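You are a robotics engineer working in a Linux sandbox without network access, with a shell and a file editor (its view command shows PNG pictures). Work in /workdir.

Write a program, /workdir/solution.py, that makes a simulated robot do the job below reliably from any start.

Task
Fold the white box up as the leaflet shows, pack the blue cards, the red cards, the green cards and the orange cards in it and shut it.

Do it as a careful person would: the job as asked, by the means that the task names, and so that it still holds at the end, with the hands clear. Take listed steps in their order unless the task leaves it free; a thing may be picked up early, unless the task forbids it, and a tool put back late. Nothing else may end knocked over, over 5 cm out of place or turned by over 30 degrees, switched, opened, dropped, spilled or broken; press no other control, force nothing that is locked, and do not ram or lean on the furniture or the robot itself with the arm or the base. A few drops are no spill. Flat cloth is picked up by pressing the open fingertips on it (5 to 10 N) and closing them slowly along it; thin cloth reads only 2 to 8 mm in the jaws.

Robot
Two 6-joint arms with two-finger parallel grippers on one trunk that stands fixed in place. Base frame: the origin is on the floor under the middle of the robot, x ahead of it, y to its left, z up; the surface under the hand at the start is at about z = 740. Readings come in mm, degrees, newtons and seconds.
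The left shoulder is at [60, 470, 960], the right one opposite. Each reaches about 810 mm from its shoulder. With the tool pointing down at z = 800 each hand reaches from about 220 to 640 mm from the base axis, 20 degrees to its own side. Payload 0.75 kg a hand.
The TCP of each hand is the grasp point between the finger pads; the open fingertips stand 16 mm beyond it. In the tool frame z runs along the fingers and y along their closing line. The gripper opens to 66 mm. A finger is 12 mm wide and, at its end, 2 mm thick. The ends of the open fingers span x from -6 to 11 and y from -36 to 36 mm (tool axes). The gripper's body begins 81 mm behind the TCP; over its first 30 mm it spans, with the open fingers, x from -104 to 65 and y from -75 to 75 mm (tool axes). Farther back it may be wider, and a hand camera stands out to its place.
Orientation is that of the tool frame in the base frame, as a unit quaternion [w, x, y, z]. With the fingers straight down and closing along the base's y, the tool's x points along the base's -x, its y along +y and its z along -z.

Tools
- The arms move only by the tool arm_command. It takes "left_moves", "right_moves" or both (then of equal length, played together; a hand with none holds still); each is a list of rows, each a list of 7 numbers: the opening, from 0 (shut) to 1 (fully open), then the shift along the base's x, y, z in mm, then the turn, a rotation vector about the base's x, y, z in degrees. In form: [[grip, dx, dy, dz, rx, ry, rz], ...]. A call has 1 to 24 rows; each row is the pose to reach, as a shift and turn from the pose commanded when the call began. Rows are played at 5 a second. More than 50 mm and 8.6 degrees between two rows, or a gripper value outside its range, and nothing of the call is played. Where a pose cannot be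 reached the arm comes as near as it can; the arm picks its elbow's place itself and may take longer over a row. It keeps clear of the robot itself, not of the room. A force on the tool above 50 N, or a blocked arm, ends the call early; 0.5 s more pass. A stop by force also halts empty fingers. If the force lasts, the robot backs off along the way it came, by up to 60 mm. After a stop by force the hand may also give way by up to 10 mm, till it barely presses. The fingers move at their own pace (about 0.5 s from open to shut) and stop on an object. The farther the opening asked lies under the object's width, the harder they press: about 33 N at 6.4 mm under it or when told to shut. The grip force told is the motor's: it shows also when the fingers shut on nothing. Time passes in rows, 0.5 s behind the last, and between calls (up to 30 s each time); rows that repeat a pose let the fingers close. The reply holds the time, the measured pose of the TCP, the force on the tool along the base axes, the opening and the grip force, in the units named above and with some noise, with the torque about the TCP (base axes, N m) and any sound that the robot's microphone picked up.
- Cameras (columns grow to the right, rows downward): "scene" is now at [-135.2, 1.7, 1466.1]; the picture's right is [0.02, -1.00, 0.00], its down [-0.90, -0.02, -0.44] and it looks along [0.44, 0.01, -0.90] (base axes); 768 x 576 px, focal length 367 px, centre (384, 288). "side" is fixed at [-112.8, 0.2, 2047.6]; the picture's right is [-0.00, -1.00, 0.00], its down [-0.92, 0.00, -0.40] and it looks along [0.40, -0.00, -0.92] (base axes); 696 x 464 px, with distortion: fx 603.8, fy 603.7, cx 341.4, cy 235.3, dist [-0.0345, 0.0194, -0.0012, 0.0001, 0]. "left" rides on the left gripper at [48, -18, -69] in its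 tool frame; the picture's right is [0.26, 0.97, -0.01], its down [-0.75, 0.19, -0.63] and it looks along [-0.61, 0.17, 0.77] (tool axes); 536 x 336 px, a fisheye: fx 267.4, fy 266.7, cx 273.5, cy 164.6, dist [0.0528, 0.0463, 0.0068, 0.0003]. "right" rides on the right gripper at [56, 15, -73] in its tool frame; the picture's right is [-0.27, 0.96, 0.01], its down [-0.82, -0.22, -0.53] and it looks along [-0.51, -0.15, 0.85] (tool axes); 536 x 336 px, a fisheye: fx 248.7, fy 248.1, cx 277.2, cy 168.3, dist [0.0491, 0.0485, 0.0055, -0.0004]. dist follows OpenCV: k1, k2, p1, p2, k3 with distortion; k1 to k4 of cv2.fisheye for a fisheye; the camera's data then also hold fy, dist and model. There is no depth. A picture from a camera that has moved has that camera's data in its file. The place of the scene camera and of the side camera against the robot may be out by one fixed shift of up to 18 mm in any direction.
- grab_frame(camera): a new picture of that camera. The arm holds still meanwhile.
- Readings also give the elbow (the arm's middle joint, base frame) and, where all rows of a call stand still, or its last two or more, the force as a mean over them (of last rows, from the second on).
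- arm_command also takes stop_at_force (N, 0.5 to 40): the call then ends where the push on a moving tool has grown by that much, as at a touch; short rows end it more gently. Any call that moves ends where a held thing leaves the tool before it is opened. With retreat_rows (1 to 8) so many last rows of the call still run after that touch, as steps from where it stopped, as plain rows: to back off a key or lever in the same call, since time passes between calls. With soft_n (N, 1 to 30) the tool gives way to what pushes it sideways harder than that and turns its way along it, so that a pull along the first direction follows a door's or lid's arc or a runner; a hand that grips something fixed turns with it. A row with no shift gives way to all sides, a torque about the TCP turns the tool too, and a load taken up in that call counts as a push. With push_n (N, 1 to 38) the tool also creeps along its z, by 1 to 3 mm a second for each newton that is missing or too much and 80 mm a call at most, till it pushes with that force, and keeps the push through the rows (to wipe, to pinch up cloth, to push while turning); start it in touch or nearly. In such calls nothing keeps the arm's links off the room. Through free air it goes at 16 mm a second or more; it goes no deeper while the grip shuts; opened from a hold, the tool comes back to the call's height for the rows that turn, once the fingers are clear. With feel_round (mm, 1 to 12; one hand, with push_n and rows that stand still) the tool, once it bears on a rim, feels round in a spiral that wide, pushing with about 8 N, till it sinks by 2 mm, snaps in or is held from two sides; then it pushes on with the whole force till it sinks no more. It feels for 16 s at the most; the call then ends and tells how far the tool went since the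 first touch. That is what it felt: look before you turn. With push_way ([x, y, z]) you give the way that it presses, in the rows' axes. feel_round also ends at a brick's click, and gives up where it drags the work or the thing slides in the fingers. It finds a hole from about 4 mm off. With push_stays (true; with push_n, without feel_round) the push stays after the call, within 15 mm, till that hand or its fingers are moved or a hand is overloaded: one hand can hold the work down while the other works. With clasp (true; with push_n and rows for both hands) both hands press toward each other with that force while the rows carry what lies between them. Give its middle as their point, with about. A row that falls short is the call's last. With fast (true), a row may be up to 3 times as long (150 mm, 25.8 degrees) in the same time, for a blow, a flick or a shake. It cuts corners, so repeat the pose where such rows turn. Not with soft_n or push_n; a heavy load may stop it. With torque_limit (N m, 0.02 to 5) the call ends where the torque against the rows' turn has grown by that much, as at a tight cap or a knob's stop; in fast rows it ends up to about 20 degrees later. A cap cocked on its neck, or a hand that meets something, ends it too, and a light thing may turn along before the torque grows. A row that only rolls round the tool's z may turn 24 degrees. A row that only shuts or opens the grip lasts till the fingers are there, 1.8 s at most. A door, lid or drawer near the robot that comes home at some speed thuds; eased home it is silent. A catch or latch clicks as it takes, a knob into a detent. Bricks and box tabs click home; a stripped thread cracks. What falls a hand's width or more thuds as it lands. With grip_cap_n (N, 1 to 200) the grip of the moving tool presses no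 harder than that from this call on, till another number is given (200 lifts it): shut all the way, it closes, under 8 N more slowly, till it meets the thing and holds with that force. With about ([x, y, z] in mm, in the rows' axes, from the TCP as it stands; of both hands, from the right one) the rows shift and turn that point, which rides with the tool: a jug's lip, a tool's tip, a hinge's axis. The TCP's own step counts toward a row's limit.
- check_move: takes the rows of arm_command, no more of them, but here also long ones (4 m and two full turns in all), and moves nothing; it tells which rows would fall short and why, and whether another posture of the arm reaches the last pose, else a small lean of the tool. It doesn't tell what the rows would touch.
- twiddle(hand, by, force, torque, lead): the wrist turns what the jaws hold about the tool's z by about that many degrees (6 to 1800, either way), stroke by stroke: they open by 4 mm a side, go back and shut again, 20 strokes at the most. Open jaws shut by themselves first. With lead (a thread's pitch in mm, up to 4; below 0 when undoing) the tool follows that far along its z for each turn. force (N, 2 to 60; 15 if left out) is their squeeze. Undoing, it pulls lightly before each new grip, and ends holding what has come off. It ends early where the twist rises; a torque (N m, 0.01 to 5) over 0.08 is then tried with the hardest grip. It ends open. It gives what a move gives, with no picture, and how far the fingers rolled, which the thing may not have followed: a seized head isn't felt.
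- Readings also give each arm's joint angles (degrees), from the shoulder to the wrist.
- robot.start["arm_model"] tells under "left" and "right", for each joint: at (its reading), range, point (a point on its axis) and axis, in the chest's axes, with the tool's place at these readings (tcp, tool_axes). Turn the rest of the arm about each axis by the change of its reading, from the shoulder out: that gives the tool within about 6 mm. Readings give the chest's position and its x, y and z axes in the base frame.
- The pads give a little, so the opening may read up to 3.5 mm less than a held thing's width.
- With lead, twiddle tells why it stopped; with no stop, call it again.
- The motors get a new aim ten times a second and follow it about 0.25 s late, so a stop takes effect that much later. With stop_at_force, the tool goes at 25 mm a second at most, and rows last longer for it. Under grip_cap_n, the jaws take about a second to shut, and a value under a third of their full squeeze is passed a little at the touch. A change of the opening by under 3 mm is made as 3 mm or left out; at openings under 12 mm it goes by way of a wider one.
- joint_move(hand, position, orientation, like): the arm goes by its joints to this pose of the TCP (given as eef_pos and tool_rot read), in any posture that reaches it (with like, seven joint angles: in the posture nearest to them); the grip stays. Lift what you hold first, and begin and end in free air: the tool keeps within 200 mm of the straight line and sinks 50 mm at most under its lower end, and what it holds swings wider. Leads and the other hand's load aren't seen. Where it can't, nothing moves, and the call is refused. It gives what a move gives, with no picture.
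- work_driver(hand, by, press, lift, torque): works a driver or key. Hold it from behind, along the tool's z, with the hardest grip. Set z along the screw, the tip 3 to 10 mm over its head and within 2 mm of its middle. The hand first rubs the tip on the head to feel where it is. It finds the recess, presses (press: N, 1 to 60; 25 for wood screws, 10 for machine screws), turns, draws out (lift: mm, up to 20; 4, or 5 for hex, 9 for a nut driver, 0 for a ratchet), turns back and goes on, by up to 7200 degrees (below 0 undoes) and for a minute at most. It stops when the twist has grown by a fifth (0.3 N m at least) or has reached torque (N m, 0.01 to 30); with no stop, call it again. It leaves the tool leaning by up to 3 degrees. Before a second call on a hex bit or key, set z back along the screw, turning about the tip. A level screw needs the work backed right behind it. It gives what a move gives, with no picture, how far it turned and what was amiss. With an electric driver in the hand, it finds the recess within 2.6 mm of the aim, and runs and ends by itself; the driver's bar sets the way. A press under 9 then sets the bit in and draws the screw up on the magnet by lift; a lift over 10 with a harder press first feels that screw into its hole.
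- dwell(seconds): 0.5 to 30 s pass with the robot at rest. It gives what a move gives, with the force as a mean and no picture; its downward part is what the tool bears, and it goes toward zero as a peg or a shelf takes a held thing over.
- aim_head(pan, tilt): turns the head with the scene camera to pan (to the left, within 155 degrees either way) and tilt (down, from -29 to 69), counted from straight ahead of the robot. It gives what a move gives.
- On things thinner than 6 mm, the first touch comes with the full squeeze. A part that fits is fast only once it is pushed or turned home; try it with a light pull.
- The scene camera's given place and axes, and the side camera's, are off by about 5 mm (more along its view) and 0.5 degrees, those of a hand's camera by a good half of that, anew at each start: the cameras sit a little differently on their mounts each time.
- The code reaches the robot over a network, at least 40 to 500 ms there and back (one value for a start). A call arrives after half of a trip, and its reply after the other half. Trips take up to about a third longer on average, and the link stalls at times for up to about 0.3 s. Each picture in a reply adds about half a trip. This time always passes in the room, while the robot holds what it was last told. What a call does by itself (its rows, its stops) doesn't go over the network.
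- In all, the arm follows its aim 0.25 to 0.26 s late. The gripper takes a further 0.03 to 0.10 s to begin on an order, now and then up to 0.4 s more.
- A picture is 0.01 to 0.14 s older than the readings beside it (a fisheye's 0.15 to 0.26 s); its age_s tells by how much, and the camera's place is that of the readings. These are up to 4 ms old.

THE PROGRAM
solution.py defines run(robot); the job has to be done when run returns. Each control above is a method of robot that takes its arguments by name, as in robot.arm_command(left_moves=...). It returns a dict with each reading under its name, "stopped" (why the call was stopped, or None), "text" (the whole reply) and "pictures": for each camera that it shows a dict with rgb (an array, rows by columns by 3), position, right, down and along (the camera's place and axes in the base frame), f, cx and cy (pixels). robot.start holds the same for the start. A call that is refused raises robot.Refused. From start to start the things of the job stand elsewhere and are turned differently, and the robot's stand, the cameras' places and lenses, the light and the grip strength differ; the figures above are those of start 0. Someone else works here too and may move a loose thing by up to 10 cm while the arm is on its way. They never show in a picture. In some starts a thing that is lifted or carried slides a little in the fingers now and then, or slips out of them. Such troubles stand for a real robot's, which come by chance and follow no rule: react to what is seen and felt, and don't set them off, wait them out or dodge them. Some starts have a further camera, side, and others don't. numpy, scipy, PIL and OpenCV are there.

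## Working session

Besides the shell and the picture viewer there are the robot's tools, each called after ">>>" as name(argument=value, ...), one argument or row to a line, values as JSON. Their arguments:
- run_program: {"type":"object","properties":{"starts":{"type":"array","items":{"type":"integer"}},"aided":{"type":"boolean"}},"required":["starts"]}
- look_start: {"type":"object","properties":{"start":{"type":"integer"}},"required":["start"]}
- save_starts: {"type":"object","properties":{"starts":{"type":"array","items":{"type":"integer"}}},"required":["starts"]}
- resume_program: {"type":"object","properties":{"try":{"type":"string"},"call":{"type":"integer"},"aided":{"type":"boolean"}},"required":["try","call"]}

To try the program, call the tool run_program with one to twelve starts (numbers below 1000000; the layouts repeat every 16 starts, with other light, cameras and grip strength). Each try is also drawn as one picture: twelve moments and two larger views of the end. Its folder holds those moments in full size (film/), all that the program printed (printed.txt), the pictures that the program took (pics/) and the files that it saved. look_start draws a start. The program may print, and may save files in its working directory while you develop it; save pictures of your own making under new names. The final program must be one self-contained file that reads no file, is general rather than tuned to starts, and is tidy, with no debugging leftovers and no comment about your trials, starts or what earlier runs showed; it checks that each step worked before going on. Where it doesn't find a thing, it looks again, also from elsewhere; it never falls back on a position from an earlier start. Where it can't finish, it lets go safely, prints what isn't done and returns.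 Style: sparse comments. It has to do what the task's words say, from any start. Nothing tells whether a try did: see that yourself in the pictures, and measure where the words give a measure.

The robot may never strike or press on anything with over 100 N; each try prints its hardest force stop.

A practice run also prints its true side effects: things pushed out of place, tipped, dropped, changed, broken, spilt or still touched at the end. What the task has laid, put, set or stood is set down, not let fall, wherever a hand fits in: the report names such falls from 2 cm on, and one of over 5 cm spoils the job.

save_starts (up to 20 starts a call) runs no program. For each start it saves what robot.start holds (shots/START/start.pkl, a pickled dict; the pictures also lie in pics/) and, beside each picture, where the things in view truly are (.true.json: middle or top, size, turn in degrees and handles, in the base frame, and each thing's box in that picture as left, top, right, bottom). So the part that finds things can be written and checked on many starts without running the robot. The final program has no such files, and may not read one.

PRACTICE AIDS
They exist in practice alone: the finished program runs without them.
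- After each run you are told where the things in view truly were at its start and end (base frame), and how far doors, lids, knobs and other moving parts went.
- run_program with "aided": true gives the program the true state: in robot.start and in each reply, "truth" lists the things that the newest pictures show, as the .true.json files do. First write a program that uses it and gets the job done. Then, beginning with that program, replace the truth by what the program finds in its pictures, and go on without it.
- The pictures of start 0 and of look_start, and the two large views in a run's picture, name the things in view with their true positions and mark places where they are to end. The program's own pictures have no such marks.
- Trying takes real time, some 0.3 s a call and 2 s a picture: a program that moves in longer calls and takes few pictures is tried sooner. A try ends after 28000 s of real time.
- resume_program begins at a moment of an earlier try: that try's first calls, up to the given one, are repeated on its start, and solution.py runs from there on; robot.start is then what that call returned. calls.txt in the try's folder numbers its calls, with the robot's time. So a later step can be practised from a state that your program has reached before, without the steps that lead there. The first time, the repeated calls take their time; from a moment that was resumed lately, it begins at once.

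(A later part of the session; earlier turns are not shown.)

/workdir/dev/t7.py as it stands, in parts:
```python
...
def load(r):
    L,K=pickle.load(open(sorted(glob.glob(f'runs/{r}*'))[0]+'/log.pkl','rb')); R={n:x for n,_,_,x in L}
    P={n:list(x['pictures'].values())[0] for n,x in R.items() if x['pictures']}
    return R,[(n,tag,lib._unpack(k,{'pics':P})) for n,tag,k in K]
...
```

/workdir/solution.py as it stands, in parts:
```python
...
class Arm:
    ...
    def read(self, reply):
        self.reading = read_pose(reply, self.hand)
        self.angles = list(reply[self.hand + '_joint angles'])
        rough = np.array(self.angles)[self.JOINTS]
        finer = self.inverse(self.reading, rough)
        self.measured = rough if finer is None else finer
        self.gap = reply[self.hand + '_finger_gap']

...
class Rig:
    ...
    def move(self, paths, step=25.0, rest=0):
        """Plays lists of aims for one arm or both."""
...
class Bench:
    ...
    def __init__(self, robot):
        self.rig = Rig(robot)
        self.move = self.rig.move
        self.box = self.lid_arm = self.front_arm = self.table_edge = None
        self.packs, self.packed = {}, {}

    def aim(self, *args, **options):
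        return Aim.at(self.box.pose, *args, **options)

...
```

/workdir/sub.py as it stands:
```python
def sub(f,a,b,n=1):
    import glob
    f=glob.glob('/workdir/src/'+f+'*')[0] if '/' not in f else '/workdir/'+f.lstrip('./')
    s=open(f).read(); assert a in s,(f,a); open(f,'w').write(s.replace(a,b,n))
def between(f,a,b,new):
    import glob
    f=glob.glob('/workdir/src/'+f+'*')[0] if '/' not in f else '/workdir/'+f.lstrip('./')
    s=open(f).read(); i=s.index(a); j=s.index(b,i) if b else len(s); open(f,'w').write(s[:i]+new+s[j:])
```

>>> run_program(
  starts=[1,4,11,16],
  aided=true,
)

```text
start 1: the program ran to its end; ended at 57 s after 34 calls; force stops 0; side effects: none; picture: runs/040_start1/film.png
truly, at the start (base frame, mm): white box middle [463.0, -113.0, 746.0], turned 6.0 degrees; blue cards middle [418.0, 276.0, 753.0], turned -55.0 degrees; white box inside top [463.0, -112.0, 748.0], turned 6.0 degrees; red cards middle [442.0, -388.0, 753.0], turned 84.0 degrees; green cards middle [610.0, 339.0, 753.0], turned -167.0 degrees; orange cards middle [533.0, -365.0, 753.0], turned -89.0 degrees; white box left lid wing middle [320.0, 83.0, 746.0], turned to 0.0 degrees (shut 90.0, open 0.0); white box lid middle [441.0, 93.0, 746.0], turned to 0.0 degrees (shut 90.0, open 0.0); white box lid flap middle [431.0, 189.0, 746.0], turned to 0.0 degrees (shut 90.0, open 0.0); white box left back ear middle [322.0, -22.0, 746.0], turned to 0.0 degrees (shut 90.0, open 0.0); white box back wall middle [452.0, -8.0, 746.0], turned to -0.0 degrees (shut 90.0, open 0.0); white box left front ear middle [344.0, -234.0, 746.0], turned to -0.0 degrees (shut 90.0, open 0.0); white box right lid wing middle [561.0, 109.0, 746.0], turned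 to 0.0 degrees (shut 90.0, open 0.0); white box left side middle [333.0, -127.0, 746.0], turned to 0.0 degrees (shut 90.0, open 0.0); white box wall top middle [477.0, -247.0, 746.0], turned to -0.0 degrees (shut 90.0, open 0.0); white box front wall middle [474.0, -219.0, 746.0], turned to -0.0 degrees (shut 90.0, open 0.0)
truly, at the end (base frame, mm): white box middle [463.0, -113.0, 746.0], turned 6.0 degrees; blue cards middle [418.0, 276.0, 753.0], turned -55.0 degrees; white box inside top [463.0, -112.0, 748.0], turned 6.0 degrees; red cards middle [442.0, -388.0, 753.0], turned 84.0 degrees; green cards middle [610.0, 339.0, 753.0], turned -167.0 degrees; orange cards middle [533.0, -365.0, 753.0], turned -89.0 degrees; white box left front ear middle [344.0, -234.0, 746.0], turned to -0.0 degrees (shut 90.0, open 0.0); white box inner wall middle [480.0, -274.0, 746.0], turned to -0.0 degrees (shut 90.0, open 0.0); white box wall top middle [477.0, -247.0, 746.0], turned to -0.0 degrees (shut 90.0, open 0.0); white box lid flap middle [431.0, 189.0, 746.0], turned to 0.0 degrees (shut 90.0, open 0.0); white box front wall middle [474.0, -219.0, 746.0], turned to -0.0 degrees (shut 90.0, open 0.0); white box left side middle [333.0, -127.0, 746.0], turned to 0.0 degrees (shut 90.0, open 0.0); white box left lid wing middle [320.0, 83.0, 746.0], turned to 0.0 degrees (shut 90.0, open 0.0); white box lid middle [441.0, 93.0, 746.0], turned to 0.0 degrees (shut 90.0, open 0.0)
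truly, parts that move: white box left lid wing turns from 90 (shut) to 0 (open) degrees: 0 at the start, 0 to 0 on the way, 0 at the end; white box lid turns from 90 (shut) to 0 (open) degrees: 0 at the start, 0 to 0 on the way, 0 at the end; white box lid flap turns from 90 (shut) to 0 (open) degrees: 0 at the start, 0 to 0 on the way, 0 at the end; white box left back ear turns from 90 (shut) to 0 (open) degrees: 0 at the start, 0 to 0 on the way, 0 at the end; white box back wall turns from 90 (shut) to 0 (open) degrees: -0 at the start, -0 to -0 on the way, -0 at the end; white box left front ear turns from 90 (shut) to 0 (open) degrees: -0 at the start, -0 to -0 on the way, -0 at the end; white box right lid wing turns from 90 (shut) to 0 (open) degrees: 0 at the start, 0 to 0 on the way, 0 at the end; white box left side turns from 90 (shut) to 0 (open) degrees: 0 at the start, 0 to 0 on the way, 0 at the end
EXC

start 4: the program ran to its end; ended at 53 s after 34 calls; force stops 0; side effects: none; picture: runs/040_start4/film.png
truly, at the start (base frame, mm): white box middle [426.0, 64.0, 740.0], turned 176.0 degrees; blue cards middle [304.0, -374.0, 748.0], turned 161.0 degrees; white box inside top [426.0, 63.0, 742.0], turned 176.0 degrees; red cards middle [570.0, 404.0, 748.0], turned -108.0 degrees; green cards middle [307.0, 354.0, 748.0], turned -109.0 degrees; orange cards middle [437.0, -316.0, 748.0], turned -20.0 degrees; white box right front ear middle [303.0, 181.0, 740.0], turned to -0.0 degrees (shut 90.0, open 0.0); white box wall top middle [435.0, 198.0, 740.0], turned to -0.0 degrees (shut 90.0, open 0.0); white box front wall middle [434.0, 170.0, 740.0], turned to -0.0 degrees (shut 90.0, open 0.0); white box inner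 wall middle [437.0, 225.0, 740.0], turned to -0.0 degrees (shut 90.0, open 0.0); white box right lid wing middle [291.0, -137.0, 740.0], turned to 0.0 degrees (shut 90.0, open 0.0); white box lid middle [412.0, -142.0, 740.0], turned to 0.0 degrees (shut 90.0, open 0.0); white box right back ear middle [288.0, -32.0, 740.0], turned to 0.0 degrees (shut 90.0, open 0.0); white box right side middle [295.0, 73.0, 740.0], turned to 0.0 degrees (shut 90.0, open 0.0); white box lid flap middle [405.0, -239.0, 740.0], turned to 0.0 degrees (shut 90.0, open 0.0); white box back wall middle [419.0, -42.0, 740.0], turned to -0.0 degrees (shut 90.0, open 0.0)
truly, at the end (base frame, mm): white box middle [426.0, 64.0, 740.0], turned 176.0 degrees; blue cards middle [304.0, -374.0, 748.0], turned 161.0 degrees; white box inside top [426.0, 63.0, 742.0], turned 176.0 degrees; red cards middle [570.0, 404.0, 748.0], turned -108.0 degrees; green cards middle [307.0, 354.0, 748.0], turned -109.0 degrees; orange cards middle [437.0, -316.0, 748.0], turned -20.0 degrees; white box lid flap middle [405.0, -239.0, 740.0], turned to 0.0 degrees (shut 90.0, open 0.0); white box right front ear middle [303.0, 181.0, 740.0], turned to -0.0 degrees (shut 90.0, open 0.0); white box inner wall middle [437.0, 225.0, 740.0], turned to -0.0 degrees (shut 90.0, open 0.0); white box right lid wing middle [291.0, -137.0, 740.0], turned to 0.0 degrees (shut 90.0, open 0.0); white box wall top middle [435.0, 198.0, 740.0], turned to -0.0 degrees (shut 90.0, open 0.0); white box front wall middle [434.0, 170.0, 740.0], turned to -0.0 degrees (shut 90.0, open 0.0); white box lid middle [412.0, -142.0, 740.0], turned to 0.0 degrees (shut 90.0, open 0.0); white box right side middle [295.0, 73.0, 740.0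], turned to 0.0 degrees (shut 90.0, open 0.0); white box right back ear middle [288.0, -32.0, 740.0], turned to 0.0 degrees (shut 90.0, open 0.0); white box left lid wing middle [532.0, -154.0, 740.0], turned to 0.0 degrees (shut 90.0, open 0.0)
truly, parts that move: white box right front ear turns from 90 (shut) to 0 (open) degrees: -0 at the start, -0 to -0 on the way, -0 at the end; white box wall top turns from 90 (shut) to 0 (open) degrees: -0 at the start, -0 to -0 on the way, -0 at the end; white box front wall turns from 90 (shut) to 0 (open) degrees: -0 at the start, -0 to -0 on the way, -0 at the end; white box inner wall turns from 90 (shut) to 0 (open) degrees: -0 at the start, -0 to -0 on the way, -0 at the end; white box right lid wing turns from 90 (shut) to 0 (open) degrees: 0 at the start, 0 to 0 on the way, 0 at the end; white box lid turns from 90 (shut) to 0 (open) degrees: 0 at the start, 0 to 0 on the way, 0 at the end; white box right back ear turns from 90 (shut) to 0 (open) degrees: 0 at the start, 0 to 0 on the way, 0 at the end; white box right side turns from 90 (shut) to 0 (open) degrees: 0 at the start, 0 to 0 on the way, 0 at the end
EXC

start 11: the program ran to its end; ended at 55 s after 34 calls; force stops 0; side effects: none; picture: runs/040_start11/film.png
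truly, at the start (base frame, mm): white box middle [444.0, -25.0, 751.0], turned -9.0 degrees; blue cards middle [711.0, 284.0, 759.0], turned -15.0 degrees; white box inside top [445.0, -23.0, 753.0], turned -9.0 degrees; red cards middle [461.0, -294.0, 759.0], turned -95.0 degrees; green cards middle [335.0, 339.0, 759.0], turned -119.0 degrees; orange cards middle [622.0, -263.0, 759.0], turned 171.0 degrees; white box left back ear middle [332.0, 101.0, 751.0], turned to 0.0 degrees (shut 90.0, open 0.0); white box left lid wing middle [359.0, 202.0, 751.0], turned to 0.0 degrees (shut 90.0, open 0.0); white box left side middle [315.0, -4.0, 751.0], turned to 0.0 degrees (shut 90.0, open 0.0); white box back wall middle [462.0, 80.0, 751.0], turned to -0.0 degrees (shut 90.0, open 0.0); white box lid middle [478.0, 179.0, 751.0], turned to 0.0 degrees (shut 90.0, open 0.0); white box left front ear middle [298.0, -110.0, 751.0], turned to -0.0 degrees (shut 90.0, open 0.0); white box wall top middle [422.0, -157.0, 751.0], turned to -0.0 degrees (shut 90.0, open 0.0); white box front wall middle [427.0, -130.0, 751.0], turned to -0.0 degrees (shut 90.0, open 0.0); white box inner wall middle [418.0, -184.0, 751.0], turned to -0.0 degrees (shut 90.0, open 0.0); white box lid flap middle [494.0, 275.0, 751.0], turned to 0.0 degrees (shut 90.0, open 0.0)
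truly, at the end (base frame, mm): white box middle [444.0, -25.0, 751.0], turned -9.0 degrees; blue cards middle [711.0, 284.0, 759.0], turned -15.0 degrees; white box inside top [445.0, -23.0, 753.0], turned -9.0 degrees; red cards middle [461.0, -294.0, 759.0], turned -95.0 degrees; green cards middle [335.0, 339.0, 759.0], turned -119.0 degrees; orange cards middle [622.0, -263.0, 759.0], turned 171.0 degrees; white box left lid wing middle [359.0, 202.0, 751.0], turned to 0.0 degrees (shut 90.0, open 0.0); white box inner wall middle [418.0, -184.0, 751.0], turned to -0.0 degrees (shut 90.0, open 0.0); white box lid flap middle [494.0, 275.0, 751.0], turned to 0.0 degrees (shut 90.0, open 0.0); white box left front ear middle [298.0, -110.0, 751.0], turned to -0.0 degrees (shut 90.0, open 0.0); white box wall top middle [422.0, -157.0, 751.0], turned to -0.0 degrees (shut 90.0, open 0.0); white box left back ear middle [332.0, 101.0, 751.0], turned to 0.0 degrees (shut 90.0, open 0.0); white box lid middle [478.0, 179.0, 751.0], turned to 0.0 degrees (shut 90.0, open 0.0); white box front wall middle [427.0, -130.0, 751.0], turned to -0.0 degrees (shut 90.0, open 0.0); white box back wall middle [462.0, 80.0, 751.0], turned to -0.0 degrees (shut 90.0, open 0.0)
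truly, parts that move: white box left back ear turns from 90 (shut) to 0 (open) degrees: 0 at the start, 0 to 0 on the way, 0 at the end; white box left lid wing turns from 90 (shut) to 0 (open) degrees: 0 at the start, 0 to 0 on the way, 0 at the end; white box left side turns from 90 (shut) to 0 (open) degrees: 0 at the start, 0 to 0 on the way, 0 at the end; white box back wall turns from 90 (shut) to 0 (open) degrees: -0 at the start, -0 to -0 on the way, -0 at the end; white box lid turns from 90 (shut) to 0 (open) degrees: 0 at the start, 0 to 0 on the way, 0 at the end; white box left front ear turns from 90 (shut) to 0 (open) degrees: -0 at the start, -0 to -0 on the way, -0 at the end; white box wall top turns from 90 (shut) to 0 (open) degrees: -0 at the start, -0 to -0 on the way, -0 at the end; white box front wall turns from 90 (shut) to 0 (open) degrees: -0 at the start, -0 to -0 on the way, -0 at the end
EXC

start 16: the program ran to its end; ended at 60 s after 34 calls; force stops 0; side effects: none; picture: runs/040_start16/film.png
truly, at the start (base frame, mm): white box middle [396.0, -119.0, 742.0], turned -13.0 degrees; blue cards middle [296.0, -354.0, 750.0], turned 15.0 degrees; white box inside top [396.0, -117.0, 743.0], turned -13.0 degrees; red cards middle [373.0, 264.0, 750.0], turned -36.0 degrees; green cards middle [515.0, -391.0, 750.0], turned -160.0 degrees; orange cards middle [445.0, 348.0, 750.0], turned 169.0 degrees; white box left lid wing middle [327.0, 114.0, 742.0], turned to 0.0 degrees (shut 90.0, open 0.0); white box right front ear middle [498.0, -254.0, 742.0], turned to -0.0 degrees (shut 90.0, open 0.0); white box inner wall middle [358.0, -276.0, 742.0], turned to -0.0 degrees (shut 90.0, open 0.0);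 white box left back ear middle [293.0, 14.0, 742.0], turned to 0.0 degrees (shut 90.0, open 0.0); white box lid middle [444.0, 83.0, 742.0], turned to 0.0 degrees (shut 90.0, open 0.0); white box wall top middle [365.0, -250.0, 742.0], turned to -0.0 degrees (shut 90.0, open 0.0); white box front wall middle [371.0, -222.0, 742.0], turned to -0.0 degrees (shut 90.0, open 0.0); white box back wall middle [420.0, -16.0, 742.0], turned to -0.0 degrees (shut 90.0, open 0.0); white box lid flap middle [466.0, 177.0, 742.0], turned to 0.0 degrees (shut 90.0, open 0.0); white box right side middle [523.0, -149.0, 742.0], turned to 0.0 degrees (shut 90.0, open 0.0)
truly, at the end (base frame, mm): white box middle [396.0, -119.0, 742.0], turned -13.0 degrees; blue cards middle [296.0, -354.0, 750.0], turned 15.0 degrees; white box inside top [396.0, -117.0, 743.0], turned -13.0 degrees; red cards middle [373.0, 264.0, 750.0], turned -36.0 degrees; green cards middle [515.0, -391.0, 750.0], turned -160.0 degrees; orange cards middle [445.0, 348.0, 750.0], turned 169.0 degrees; white box inner wall middle [358.0, -276.0, 742.0], turned to -0.0 degrees (shut 90.0, open 0.0); white box wall top middle [365.0, -250.0, 742.0], turned to -0.0 degrees (shut 90.0, open 0.0); white box left front ear middle [243.0, -193.0, 742.0], turned to -0.0 degrees (shut 90.0, open 0.0); white box front wall middle [371.0, -222.0, 742.0], turned to -0.0 degrees (shut 90.0, open 0.0); white box right front ear middle [498.0, -254.0, 742.0], turned to -0.0 degrees (shut 90.0, open 0.0); white box left lid wing middle [327.0, 114.0, 742.0], turned to 0.0 degrees (shut 90.0, open 0.0); white box left side middle [268.0, -89.0, 742.0], turned to 0.0 degrees (shut 90.0, open 0.0); white box lid flap middle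 [466.0, 177.0, 742.0], turned to 0.0 degrees (shut 90.0, open 0.0); white box right side middle [523.0, -149.0, 742.0], turned to 0.0 degrees (shut 90.0, open 0.0); white box lid middle [444.0, 83.0, 742.0], turned to 0.0 degrees (shut 90.0, open 0.0)
truly, parts that move: white box left lid wing turns from 90 (shut) to 0 (open) degrees: 0 at the start, 0 to 0 on the way, 0 at the end; white box right front ear turns from 90 (shut) to 0 (open) degrees: -0 at the start, -0 to -0 on the way, -0 at the end; white box inner wall turns from 90 (shut) to 0 (open) degrees: -0 at the start, -0 to -0 on the way, -0 at the end; white box left back ear turns from 90 (shut) to 0 (open) degrees: 0 at the start, 0 to 0 on the way, 0 at the end; white box lid turns from 90 (shut) to 0 (open) degrees: 0 at the start, 0 to 0 on the way, 0 at the end; white box wall top turns from 90 (shut) to 0 (open) degrees: -0 at the start, -0 to -0 on the way, -0 at the end; white box front wall turns from 90 (shut) to 0 (open) degrees: -0 at the start, -0 to -0 on the way, -0 at the end; white box back wall turns from 90 (shut) to 0 (open) degrees: -0 at the start, -0 to -0 on the way, -0 at the end
EXC
```

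```bash
cd /workdir && cat > lg <<'EOF'
#!/bin/bash
# ./lg [grep pattern] : logs of the latest run (all starts)
cd /workdir; n=${R:-$(ls runs | tail -1 | cut -d_ -f1)}; for d in runs/${n}*; do echo "## $d $(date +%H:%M)"; grep -E "${1:-.}" $d/log.txt | cut -c1-${W:-260}; done
EOF
W=520 ./lg
```

```text
## runs/040_start1 00:22
3 survey [ 464.1 -103.7  761.1] 5.7 | (463 -113 746 6 0) 
18 sights right 7 [-0.6 -2.9  1.3]
33 sights left 6 [ 4.3 -1.7 -3.2]
34 adjust [ -5.2 -13.8 -17.7  -0.1   0.   -0.2  -0.1   0.   -0.2   2.5  -0.2  -1.8  -0.3   0.    0.    0.4   0.1   0.3  -1.8   1.4   2.7   0.3   0.1   0.1] [0.5 0.5 0.5 0.5 0.6 0.4]
34 table [ 12. 284.] [ 458.9 -117.5  743.4] err 0.0 0.0 y-0.7 | 
34 == CKPT finding t=57 | 
34 Traceback (most recent call last):  line 1632, in run main(job, RESUME and RESUME[0])  line 1675, in main job.insist(*s, tries=TRIES)  line 1236, in insist CKPT(self, what)  line 1621, in CKPT pickle.dump((_S['n'], _pack(job, {})), open('ck_%s.pkl' % name, 'wb')) _pickle.PicklingError: Can't pickle <class '<run_path>.Rig'>: import of module '<run_path>' failed 
## runs/040_start11 00:22
3 survey [446.4 -30.2 765.5] -9.1 | (444 -25 751 -9 0) 
18 sights right 7 [-0.6  5.3 -3.8]
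33 sights left 7 [2.8 3.7 0. ]
34 adjust [  3.1   4.6 -15.6   0.1  -0.6  -0.4  -0.5  -0.3   0.2   2.3  -1.3  -3.1  -0.2  -0.4   0.1   0.1  -0.1   0.    0.2  -1.8   2.4   0.2  -0.    0.1] [0.7 0.6 0.6 0.4 0.5 0.5]
34 table [-10. 304.] [449.6 -25.6 749.9] err 0.0 0.0 y-0.1 | 
34 == CKPT finding t=54 | 
34 Traceback (most recent call last):  line 1632, in run main(job, RESUME and RESUME[0])  line 1675, in main job.insist(*s, tries=TRIES)  line 1236, in insist CKPT(self, what)  line 1621, in CKPT pickle.dump((_S['n'], _pack(job, {})), open('ck_%s.pkl' % name, 'wb')) _pickle.PicklingError: Can't pickle <class '<run_path>.Rig'>: import of module '<run_path>' failed 
## runs/040_start16 00:22
3 survey [ 387.6 -125.1  755.9] -13.6 | (396 -119 742 -13 0) 
18 sights right 7 [-2.7 -2.3 -1.3]
33 sights left 7 [ 5.9  1.2 -4.5]
34 adjust [  7.2  10.8 -15.1   0.2  -0.4   0.5   0.4   0.5  -0.8  -2.2   2.4   0.   -0.    0.1  -0.    1.    0.6  -0.8  -0.1  -0.6   3.1   0.5   0.    0.1] [0.7 0.5 0.4 0.6 0.7 0.4]
34 table [  0. 216.] [ 394.8 -114.2  740.7] err 0.0 0.0 y0.3 | 
34 == CKPT finding t=59 | 
34 Traceback (most recent call last):  line 1632, in run main(job, RESUME and RESUME[0])  line 1675, in main job.insist(*s, tries=TRIES)  line 1236, in insist CKPT(self, what)  line 1621, in CKPT pickle.dump((_S['n'], _pack(job, {})), open('ck_%s.pkl' % name, 'wb')) _pickle.PicklingError: Can't pickle <class '<run_path>.Rig'>: import of module '<run_path>' failed 
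## runs/040_start4 00:22
3 survey [430.8  68.2 749.1] -3.6 | (426 64 740 176 0) 
18 sights left 7 [-0.1  0.7 -1.3]
33 sights right 6 [ 2.5 -0.1 -7.4]
34 adjust [ -0.4  -6.1 -10.4  -0.4  -0.4  -0.4  -0.1   0.5  -1.    0.8  -0.3   1.7  -0.1  -0.1  -0.   -0.    0.2  -0.1  -1.1  -0.7   2.   -0.1  -0.1   0.1] [0.7 0.5 0.5 0.9 0.7 0.3]
34 table [  1. 232.] [430.4  62.1 738.7] err 0.0 0.0 y0.0 | 
34 == CKPT finding t=52 | 
34 Traceback (most recent call last):  line 1632, in run main(job, RESUME and RESUME[0])  line 1675, in main job.insist(*s, tries=TRIES)  line 1236, in insist CKPT(self, what)  line 1621, in CKPT pickle.dump((_S['n'], _pack(job, {})), open('ck_%s.pkl' % name, 'wb')) _pickle.PicklingError: Can't pickle <class '<run_path>.Rig'>: import of module '<run_path>' failed 
```

```bash
cd /workdir && python3 - <<'EOF'
from sub import *
sub('d_','''        self.move = self.rig.move
''','')
sub('d_','''    def aim(self, *args''','''    def move(self, paths, step=25, rest=0):
        self.rig.move(paths, step, rest)

    def aim(self, *args''')
EOF
cat > smoke <<'EOF'
#!/usr/bin/env python3
# replays a run's calibration, then runs every step with stale pictures and no checks: catches crashes only
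import sys,os,pickle,numpy as np
os.chdir('/tmp'); G={'__name__':'sol'}; exec(compile(open('/workdir/solution.py').read(),'solution.py','exec'),G)
L=pickle.load(open('/workdir/runs/040_start16/log.pkl','rb'))[0]; P={c:r for _,_,_,r in L for c in r['pictures']}
class R:
    start=pickle.load(open('/workdir/shots/16/start.pkl','rb')); Refused=KeyError; n=0
    def __getattr__(s,name):
        def f(**kw):
            s.n+=1
            if s.n<=len(L) and L[s.n-1][1]==name and L[s.n-1][2].get('camera')==kw.get('camera'): return L[s.n-1][3]
            return P[kw['camera']] if name=='grab_frame' else L[-2][3]
        return f
G['expect']=lambda *a:None
G['run'](R())
if '_LOG' in G: print(open('/tmp/log.txt').read()[-int(sys.argv[1] if sys.argv[1:] else 500):])
EOF
chmod +x smoke; ./build all; time ./smoke; grep -E "packs|look" /tmp/log.txt | head -4
```

```text
laying the box ready: the box did not slide
laying the box ready: the box did not slide
laying the box ready: the box did not slide
EXC
75 227) d(-150 109 221) F(5 0 2) g66.0 | 
448 shut (-262 475 227) d(-150 109 221) F(5 0 2) g66.0 | 
454 set (-262 475 227) d(-93 79 221) F(5 0 2) g66.0 | 
465 search -65.1 92.6
467 look [92, -41, 23] err 0.2 -0.1 y0.4 | 
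467 TROUBLE laying the box ready the box did not slide | 
469 Traceback (most recent call last):  line 1634, in run main(job, RESUME and RESUME[0])  line 1677, in main job.insist(*s, tries=TRIES)  line 1247, in insist raise Unfinished(what) sol.Unfinished: laying the box ready 

36 packs b(5 1 0 -2) s1.9 r(-3 -1 1 -2) s1.5 g(-2 2 0 -2) s1.6 o(-4 -1 1 -2) s1.6
84 look [92, -42, 21] err 0.2 -0.1 y0.4 | 
86 packs b(5 1 0 -2) s1.9 r(-3 -1 1 -2) s1.5 g(-2 2 0 -2) s1.6 o(-4 -1 1 -2) s1.6
115 look [92, -44, 23] err 0.3 -0.2 y0.4 | 
real	0m26.151s
user	0m26.213s
sys	0m0.136s
```

```bash
cd /workdir && sed -i "s/^G\['run'\]/G['Job'].slide_box=lambda *a:None\nG['run']/" smoke && ./smoke 300
```

```text
EXC
ne + 24] for arm, aims in rows.items()})  line 765, in play poses = {arm: [arm.order(aim) for aim in aims] for arm, aims in rows.items()}  line 241, in order self.sense = np.clip(self.sense + (q - self.q) / 0.2, -1, 1) ~~^~~~~~~~ TypeError: unsupported operand type(s) for -: 'NoneType' and 'float' 
```

```bash
cd /workdir && python3 - <<'EOF'
from sub import *
between('./smoke',"G['expect']","G['run']",'''def ex(c,m):
    if not c and 'reach of' in m: raise G['Trouble'](m)
G['expect']=ex
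def sb(s,x,y,*a): s.box=G['Box'](G['frame']((x,y,741)),s.box.angles)
G['Job'].slide_box=sb; ins=G['Job'].insist
def insist(s,*a,**k):
    try: ins(s,*a,tries=1)
    except G['Unfinished']: pass
G['Job'].insist=insist
''')
EOF
./smoke 200
```

```text
DONE
 (-151 434 226) d(-151 457 172) F(4 -1 2) g66.0 | 
402 search -71.1 -31.8
404 look [-19, -67, -90] err -37.9 8.4 y-0.1 fs+92 ns+65 back+92 lid+85 flap+90 nbe+7| 
404 == CKPT shutting t=59 | 
405 DONE
```

>>> run_program(
  starts=[1,4,11,16],
  aided=true,
)

```text
start 1: the program ran to its end; ended at 767 s after 372 calls; force stops 0; side effects: none; picture: runs/041_start1/film.png
truly, at the start (base frame, mm): white box middle [463.0, -113.0, 746.0], turned 6.0 degrees; blue cards middle [418.0, 276.0, 753.0], turned -55.0 degrees; white box inside top [463.0, -112.0, 748.0], turned 6.0 degrees; red cards middle [442.0, -388.0, 753.0], turned 84.0 degrees; green cards middle [610.0, 339.0, 753.0], turned -167.0 degrees; orange cards middle [533.0, -365.0, 753.0], turned -89.0 degrees; white box left lid wing middle [320.0, 83.0, 746.0], turned to 0.0 degrees (shut 90.0, open 0.0); white box lid middle [441.0, 93.0, 746.0], turned to 0.0 degrees (shut 90.0, open 0.0); white box lid flap middle [431.0, 189.0, 746.0], turned to 0.0 degrees (shut 90.0, open 0.0); white box left back ear middle [322.0, -22.0, 746.0], turned to 0.0 degrees (shut 90.0, open 0.0); white box back wall middle [452.0, -8.0, 746.0], turned to -0.0 degrees (shut 90.0, open 0.0); white box left front ear middle [344.0, -234.0, 746.0], turned to -0.0 degrees (shut 90.0, open 0.0); white box right lid wing middle [561.0, 109.0, 746.0], turned to 0.0 degrees (shut 90.0, open 0.0); white box left side middle [333.0, -127.0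, 746.0], turned to 0.0 degrees (shut 90.0, open 0.0); white box wall top middle [477.0, -247.0, 746.0], turned to -0.0 degrees (shut 90.0, open 0.0); white box front wall middle [474.0, -219.0, 746.0], turned to -0.0 degrees (shut 90.0, open 0.0)
truly, at the end (base frame, mm): white box middle [435.0, -113.0, 746.0], turned 1.0 degrees; blue cards middle [394.0, 346.0, 753.0], turned 1.0 degrees; white box inside top [435.0, -111.0, 748.0], turned 1.0 degrees; red cards middle [442.0, -388.0, 753.0], turned 84.0 degrees; green cards middle [610.0, 339.0, 753.0], turned -167.0 degrees; orange cards middle [533.0, -365.0, 753.0], turned -89.0 degrees; white box lid flap middle [429.0, 191.0, 746.0], turned to 0.0 degrees (shut 90.0, open 0.0); white box wall top middle [436.0, -191.0, 795.0], turned to 84.6 degrees (shut 90.0, open 0.0); white box front wall middle [437.0, -195.0, 771.0], turned to 89.4 degrees (shut 90.0, open 0.0); white box inner wall middle [436.0, -187.0, 772.0], turned to 94.5 degrees (shut 90.0, open 0.0); white box left front ear middle [359.0, -193.0, 771.0], turned to 89.6 degrees (shut 90.0, open 0.0); white box lid middle [431.0, 94.0, 746.0], turned to -0.0 degrees (shut 90.0, open 0.0); white box right front ear middle [514.0, -190.0, 771.0], turned to 89.6 degrees (shut 90.0, open 0.0); white box left lid wing middle [310.0, 95.0, 746.0], turned to 0.1 degrees (shut 90.0, open 0.0); white box right lid wing middle [552.0, 100.0, 746.0], turned to 0.2 degrees (shut 90.0, open 0.0); white box left side middle [328.0, -115.0, 771.0], turned to 89.9 degrees (shut 90.0, open 0.0)
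truly, parts that move: white box left lid wing turns from 90 (shut) to 0 (open) degrees: 0 at the start, 0 to 0.1 on the way, 0.1 at the end; white box lid turns from 90 (shut) to 0 (open) degrees: 0 at the start, -0.2 to 0 on the way, -0 at the end; white box lid flap turns from 90 (shut) to 0 (open) degrees: 0 at the start, 0 to 0 on the way, 0 at the end; white box left back ear turns from 90 (shut) to 0 (open) degrees: 0 at the start, -8.9 to 172 on the way, 83.5 at the end; white box back wall turns from 90 (shut) to 0 (open) degrees: -0 at the start, -0.1 to 0.4 on the way, 0 at the end; white box left front ear turns from 90 (shut) to 0 (open) degrees: -0 at the start, -1.4 to 172 on the way, 89.6 at the end; white box right lid wing turns from 90 (shut) to 0 (open) degrees: 0 at the start, 0 to 0.2 on the way, 0.2 at the end; white box left side turns from 90 (shut) to 0 (open) degrees: 0 at the start, -0.1 to 134.2 on the way, 89.9 at the end
raising the front wall: it did not stay up
locking the inner wall: it sprang open
locking the inner wall: it sprang open
locking the inner wall: it sprang open
EXC

start 4: the program ran to its end; ended at 398 s after 209 calls; force stops 0; side effects: none; picture: runs/041_start4/film.png
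truly, at the start (base frame, mm): white box middle [426.0, 64.0, 740.0], turned 176.0 degrees; blue cards middle [304.0, -374.0, 748.0], turned 161.0 degrees; white box inside top [426.0, 63.0, 742.0], turned 176.0 degrees; red cards middle [570.0, 404.0, 748.0], turned -108.0 degrees; green cards middle [307.0, 354.0, 748.0], turned -109.0 degrees; orange cards middle [437.0, -316.0, 748.0], turned -20.0 degrees; white box right front ear middle [303.0, 181.0, 740.0], turned to -0.0 degrees (shut 90.0, open 0.0); white box wall top middle [435.0, 198.0, 740.0], turned to -0.0 degrees (shut 90.0, open 0.0); white box front wall middle [434.0, 170.0, 740.0], turned to -0.0 degrees (shut 90.0, open 0.0); white box inner wall middle [437.0, 225.0, 740.0], turned to -0.0 degrees (shut 90.0, open 0.0); white box right lid wing middle [291.0, -137.0, 740.0], turned to 0.0 degrees (shut 90.0, open 0.0); white box lid middle [412.0, -142.0, 740.0], turned to 0.0 degrees (shut 90.0, open 0.0); white box right back ear middle [288.0, -32.0, 740.0], turned to 0.0 degrees (shut 90.0, open 0.0); white box right side middle [295.0, 73.0, 740.0], turned to 0.0 degrees (shut 90.0, open 0.0); white box lid flap middle [405.0, -239.0, 740.0], turned to 0.0 degrees (shut 90.0, open 0.0); white box back wall middle [419.0, -42.0, 740.0], turned to -0.0 degrees (shut 90.0, open 0.0)
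truly, at the end (base frame, mm): white box middle [429.0, 34.0, 740.0], turned 159.0 degrees; blue cards middle [304.0, -374.0, 748.0], turned 161.0 degrees; white box inside top [429.0, 33.0, 742.0], turned 159.0 degrees; red cards middle [570.0, 404.0, 748.0], turned -108.0 degrees; green cards middle [307.0, 354.0, 748.0], turned -109.0 degrees; orange cards middle [439.0, -337.0, 748.0], turned 0.0 degrees; white box left lid wing middle [468.0, -205.0, 740.0], turned to 0.0 degrees (shut 90.0, open 0.0); white box right front ear middle [354.0, 178.0, 760.0], turned to -1.3 degrees (shut 90.0, open 0.0); white box lid flap middle [321.0, -250.0, 740.0], turned to 0.0 degrees (shut 90.0, open 0.0); white box lid middle [356.0, -160.0, 740.0], turned to -0.0 degrees (shut 90.0, open 0.0); white box inner wall middle [486.0, 185.0, 740.0], turned to 0.0 degrees (shut 90.0, open 0.0); white box wall top middle [477.0, 160.0, 740.0], turned to 0.0 degrees (shut 90.0, open 0.0); white box left back ear middle [500.0, -106.0, 763.0], turned to -0.9 degrees (shut 90.0, open 0.0); white box front wall middle [467.0, 134.0, 740.0], turned to 0.1 degrees (shut 90.0, open 0.0); white box back wall middle [391.0, -65.0, 740.0], turned to 0.0 degrees (shut 90.0, open 0.0); white box right side middle [316.0, 77.0, 760.0], turned to 53.9 degrees (shut 90.0, open 0.0)
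truly, parts that move: white box right front ear turns from 90 (shut) to 0 (open) degrees: -0 at the start, -1.5 to 1.6 on the way, -1.3 at the end; white box wall top turns from 90 (shut) to 0 (open) degrees: -0 at the start, -0 to -0 on the way, 0 at the end; white box front wall turns from 90 (shut) to 0 (open) degrees: -0 at the start, -0 to 0.1 on the way, 0.1 at the end; white box inner wall turns from 90 (shut) to 0 (open) degrees: -0 at the start, -0 to -0 on the way, 0 at the end; white box right lid wing turns from 90 (shut) to 0 (open) degrees: 0 at the start, 0 to 0.1 on the way, 0.1 at the end; white box lid turns from 90 (shut) to 0 (open) degrees: 0 at the start, -0.3 to 0 on the way, -0 at the end; white box right back ear turns from 90 (shut) to 0 (open) degrees: 0 at the start, 0 to 0 on the way, 0 at the end; white box right side turns from 90 (shut) to 0 (open) degrees: 0 at the start, 0 to 130.4 on the way, 53.9 at the end
folding the far side: it did not stay up
folding the near front ear: it did not stay in
folding the near front ear: it did not stay in
folding the near front ear: it did not stay in
EXC

start 11: the program ran to its end; ended at 788 s after 398 calls; force stops 0; side effects: none; picture: runs/041_start11/film.png
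truly, at the start (base frame, mm): white box middle [444.0, -25.0, 751.0], turned -9.0 degrees; blue cards middle [711.0, 284.0, 759.0], turned -15.0 degrees; white box inside top [445.0, -23.0, 753.0], turned -9.0 degrees; red cards middle [461.0, -294.0, 759.0], turned -95.0 degrees; green cards middle [335.0, 339.0, 759.0], turned -119.0 degrees; orange cards middle [622.0, -263.0, 759.0], turned 171.0 degrees; white box left back ear middle [332.0, 101.0, 751.0], turned to 0.0 degrees (shut 90.0, open 0.0); white box left lid wing middle [359.0, 202.0, 751.0], turned to 0.0 degrees (shut 90.0, open 0.0); white box left side middle [315.0, -4.0, 751.0], turned to 0.0 degrees (shut 90.0, open 0.0); white box back wall middle [462.0, 80.0, 751.0], turned to -0.0 degrees (shut 90.0, open 0.0); white box lid middle [478.0, 179.0, 751.0], turned to 0.0 degrees (shut 90.0, open 0.0); white box left front ear middle [298.0, -110.0, 751.0], turned to -0.0 degrees (shut 90.0, open 0.0); white box wall top middle [422.0, -157.0, 751.0], turned to -0.0 degrees (shut 90.0, open 0.0); white box front wall middle [427.0, -130.0, 751.0], turned to -0.0 degrees (shut 90.0, open 0.0); white box inner wall middle [418.0, -184.0, 751.0], turned to -0.0 degrees (shut 90.0, open 0.0); white box lid flap middle [494.0, 275.0, 751.0], turned to 0.0 degrees (shut 90.0, open 0.0)
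truly, at the end (base frame, mm): white box middle [421.0, -113.0, 751.0], turned -3.0 degrees; blue cards middle [711.0, 284.0, 759.0], turned -15.0 degrees; white box inside top [422.0, -112.0, 753.0], turned -3.0 degrees; red cards middle [454.0, -321.0, 759.0], turned 179.0 degrees; green cards middle [339.0, 364.0, 759.0], turned -179.0 degrees; orange cards middle [622.0, -263.0, 759.0], turned 171.0 degrees; white box wall top middle [417.0, -192.0, 801.0], turned to 81.3 degrees (shut 90.0, open 0.0); white box lid flap middle [437.0, 190.0, 751.0], turned to 0.1 degrees (shut 90.0, open 0.0); white box front wall middle [417.0, -195.0, 776.0], turned to 89.5 degrees (shut 90.0, open 0.0); white box inner wall middle [418.0, -188.0, 777.0], turned to 97.8 degrees (shut 90.0, open 0.0); white box left front ear middle [340.0, -188.0, 776.0], turned to 89.6 degrees (shut 90.0, open 0.0); white box right front ear middle [495.0, -196.0, 776.0], turned to 89.6 degrees (shut 90.0, open 0.0); white box lid middle [432.0, 94.0, 751.0], turned to -0.0 degrees (shut 90.0, open 0.0); white box left lid wing middle [312.0, 103.0, 751.0], turned to 0.1 degrees (shut 90.0, open 0.0); white box right lid wing middle [553.0, 91.0, 751.0], turned to 0.2 degrees (shut 90.0, open 0.0); white box left side middle [315.0, -108.0, 776.0], turned to 90.1 degrees (shut 90.0, open 0.0)
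truly, parts that move: white box left back ear turns from 90 (shut) to 0 (open) degrees: 0 at the start, -11.3 to 172 on the way, 82.5 at the end; white box left lid wing turns from 90 (shut) to 0 (open) degrees: 0 at the start, 0 to 0.2 on the way, 0.1 at the end; white box left side turns from 90 (shut) to 0 (open) degrees: 0 at the start, -0.7 to 136.4 on the way, 90.1 at the end; white box back wall turns from 90 (shut) to 0 (open) degrees: -0 at the start, -0.1 to 1.4 on the way, 0 at the end; white box lid turns from 90 (shut) to 0 (open) degrees: 0 at the start, -0.2 to 0 on the way, -0 at the end; white box left front ear turns from 90 (shut) to 0 (open) degrees: -0 at the start, -3.4 to 172 on the way, 89.6 at the end; white box wall top turns from 90 (shut) to 0 (open) degrees: -0 at the start, -0 to 96.4 on the way, 81.3 at the end; white box front wall turns from 90 (shut) to 0 (open) degrees: -0 at the start, -0 to 92.7 on the way, 89.5 at the end
laying the box ready: the green cards are out of reach
laying the box ready: the box did not slide
locking the inner wall: it sprang open
locking the inner wall: it sprang open
locking the inner wall: it sprang open
EXC

start 16: the program ran to its end; ended at 677 s after 305 calls; force stops 0; side effects: none; picture: runs/041_start16/film.png
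truly, at the start (base frame, mm): white box middle [396.0, -119.0, 742.0], turned -13.0 degrees; blue cards middle [296.0, -354.0, 750.0], turned 15.0 degrees; white box inside top [396.0, -117.0, 743.0], turned -13.0 degrees; red cards middle [373.0, 264.0, 750.0], turned -36.0 degrees; green cards middle [515.0, -391.0, 750.0], turned -160.0 degrees; orange cards middle [445.0, 348.0, 750.0], turned 169.0 degrees; white box left lid wing middle [327.0, 114.0, 742.0], turned to 0.0 degrees (shut 90.0, open 0.0); white box right front ear middle [498.0, -254.0, 742.0], turned to -0.0 degrees (shut 90.0, open 0.0); white box inner wall middle [358.0, -276.0, 742.0], turned to -0.0 degrees (shut 90.0, open 0.0); white box left back ear middle [293.0, 14.0, 742.0], turned to 0.0 degrees (shut 90.0, open 0.0); white box lid middle [444.0, 83.0, 742.0], turned to 0.0 degrees (shut 90.0, open 0.0); white box wall top middle [365.0, -250.0, 742.0], turned to -0.0 degrees (shut 90.0, open 0.0); white box front wall middle [371.0, -222.0, 742.0], turned to -0.0 degrees (shut 90.0, open 0.0); white box back wall middle [420.0, -16.0, 742.0], turned to -0.0 degrees (shut 90.0, open 0.0); white box lid flap middle [466.0, 177.0, 742.0], turned to 0.0 degrees (shut 90.0, open 0.0); white box right side middle [523.0, -149.0, 742.0], turned to 0.0 degrees (shut 90.0, open 0.0)
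truly, at the end (base frame, mm): white box middle [401.0, -150.0, 742.0], turned -16.0 degrees; blue cards middle [284.0, -356.0, 750.0], turned 0.0 degrees; white box inside top [402.0, -149.0, 743.0], turned -16.0 degrees; red cards middle [328.0, 337.0, 750.0], turned 0.0 degrees; green cards middle [515.0, -391.0, 750.0], turned -160.0 degrees; orange cards middle [445.0, 348.0, 750.0], turned 169.0 degrees; white box inner wall middle [373.0, -249.0, 807.0], turned to 30.8 degrees (shut 90.0, open 0.0); white box wall top middle [370.0, -260.0, 782.0], turned to 39.6 degrees (shut 90.0, open 0.0); white box right front ear middle [465.0, -249.0, 776.0], turned to 91.6 degrees (shut 90.0, open 0.0); white box front wall middle [374.0, -244.0, 760.0], turned to 48.6 degrees (shut 90.0, open 0.0); white box lid flap middle [486.0, 142.0, 742.0], turned to 0.2 degrees (shut 90.0, open 0.0); white box left front ear middle [296.0, -202.0, 775.0], turned to 88.9 degrees (shut 90.0, open 0.0); white box left lid wing middle [344.0, 85.0, 742.0], turned to 1.4 degrees (shut 90.0, open 0.0); white box right side middle [513.0, -182.0, 765.0], turned to 67.3 degrees (shut 90.0, open 0.0); white box lid middle [459.0, 49.0, 742.0], turned to 0.0 degrees (shut 90.0, open 0.0); white box left side middle [291.0, -118.0, 765.0], turned to 70.2 degrees (shut 90.0, open 0.0)
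truly, parts that move: white box left lid wing turns from 90 (shut) to 0 (open) degrees: 0 at the start, 0 to 1.4 on the way, 1.4 at the end; white box right front ear turns from 90 (shut) to 0 (open) degrees: -0 at the start, -0 to 172 on the way, 91.6 at the end; white box inner wall turns from 90 (shut) to 0 (open) degrees: -0 at the start, -6.8 to 72.9 on the way, 30.8 at the end; white box left back ear turns from 90 (shut) to 0 (open) degrees: 0 at the start, -8 to 172 on the way, 74.4 at the end; white box lid turns from 90 (shut) to 0 (open) degrees: 0 at the start, 0 to 0.1 on the way, 0 at the end; white box wall top turns from 90 (shut) to 0 (open) degrees: -0 at the start, -0 to 92.6 on the way, 39.6 at the end; white box front wall turns from 90 (shut) to 0 (open) degrees: -0 at the start, -0 to 95.7 on the way, 48.6 at the end; white box back wall turns from 90 (shut) to 0 (open) degrees: -0 at the start, -0.1 to 0.3 on the way, 0 at the end
locking the inner wall: it sprang open
locking the inner wall: it sprang open
locking the inner wall: it sprang open
EXC
```

```bash
cd /workdir && W=200 ./lg 'CKPT|TROUBLE|!!|Trace|DONE'
```

```text
## runs/041_start1 00:40
34 == CKPT finding t=56 | 
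73 == CKPT laying t=114 | 
94 == CKPT farside t=156 | 
123 == CKPT nearside t=219 | 
139 == CKPT nearfrontear t=257 | 
165 == CKPT nearbackear t=316 | 
181 == CKPT farfrontear t=353 | 
197 == CKPT farbackear t=392 | 
218 TROUBLE raising the front wall it did not stay up | 
243 == CKPT raising t=492 | 
274 TROUBLE locking the inner wall it sprang open | 
300   !! stopped in row 3 (right hand): the held thing left the tool; the commanded pose is now the []
306   !!  ['heard: click, click']
323 TROUBLE locking the inner wall it sprang open | 
370 TROUBLE locking the inner wall it sprang open | 
372 Traceback (most recent call last):  line 1634, in run main(job, RESUME and RESUME[0])  line 1677, in main job.insist(*s, tries=TRIES)  line 1247, in insist raise Unfinished(what) <run_path>.Unfini
## runs/041_start11 00:40
34 == CKPT finding t=54 | 
48 TROUBLE laying the box ready the green cards are out of reach | 
127 TROUBLE laying the box ready the box did not slide | 
141 == CKPT laying t=238 | 
159 == CKPT farside t=277 | 
179 == CKPT nearside t=320 | 
195 == CKPT nearfrontear t=357 | 
211 == CKPT nearbackear t=394 | 
227 == CKPT farfrontear t=430 | 
243 == CKPT farbackear t=469 | 
266 == CKPT raising t=518 | 
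301   !! stopped in row 3 (right hand): the held thing left the tool; the commanded pose is now the []
315   !!  ['heard: click, click']
324 TROUBLE locking the inner wall it sprang open | 
360 TROUBLE locking the inner wall it sprang open | 
396 TROUBLE locking the inner wall it sprang open | 
398 Traceback (most recent call last):  line 1634, in run main(job, RESUME and RESUME[0])  line 1677, in main job.insist(*s, tries=TRIES)  line 1247, in insist raise Unfinished(what) <run_path>.Unfini
## runs/041_start16 00:40
34 == CKPT finding t=59 | 
77 == CKPT laying t=128 | 
95 == CKPT farside t=169 | 
115 == CKPT nearside t=214 | 
131 == CKPT nearfrontear t=253 | 
147 == CKPT nearbackear t=292 | 
163 == CKPT farfrontear t=330 | 
179 == CKPT farbackear t=370 | 
202 == CKPT raising t=423 | 
233 TROUBLE locking the inner wall it sprang open | 
272 TROUBLE locking the inner wall it sprang open | 
303 TROUBLE locking the inner wall it sprang open | 
305 Traceback (most recent call last):  line 1634, in run main(job, RESUME and RESUME[0])  line 1677, in main job.insist(*s, tries=TRIES)  line 1247, in insist raise Unfinished(what) <run_path>.Unfini
## runs/041_start4 00:40
34 == CKPT finding t=52 | 
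63 == CKPT laying t=95 | 
87 TROUBLE folding the far side it did not stay up | 
111 == CKPT farside t=189 | 
131 == CKPT nearside t=231 | 
147 TROUBLE folding the near front ear it did not stay in | 
177 TROUBLE folding the near front ear it did not stay in | 
207 TROUBLE folding the near front ear it did not stay in | 
209 Traceback (most recent call last):  line 1634, in run main(job, RESUME and RESUME[0])  line 1677, in main job.insist(*s, tries=TRIES)  line 1247, in insist raise Unfinished(what) <run_path>.Unfini
```

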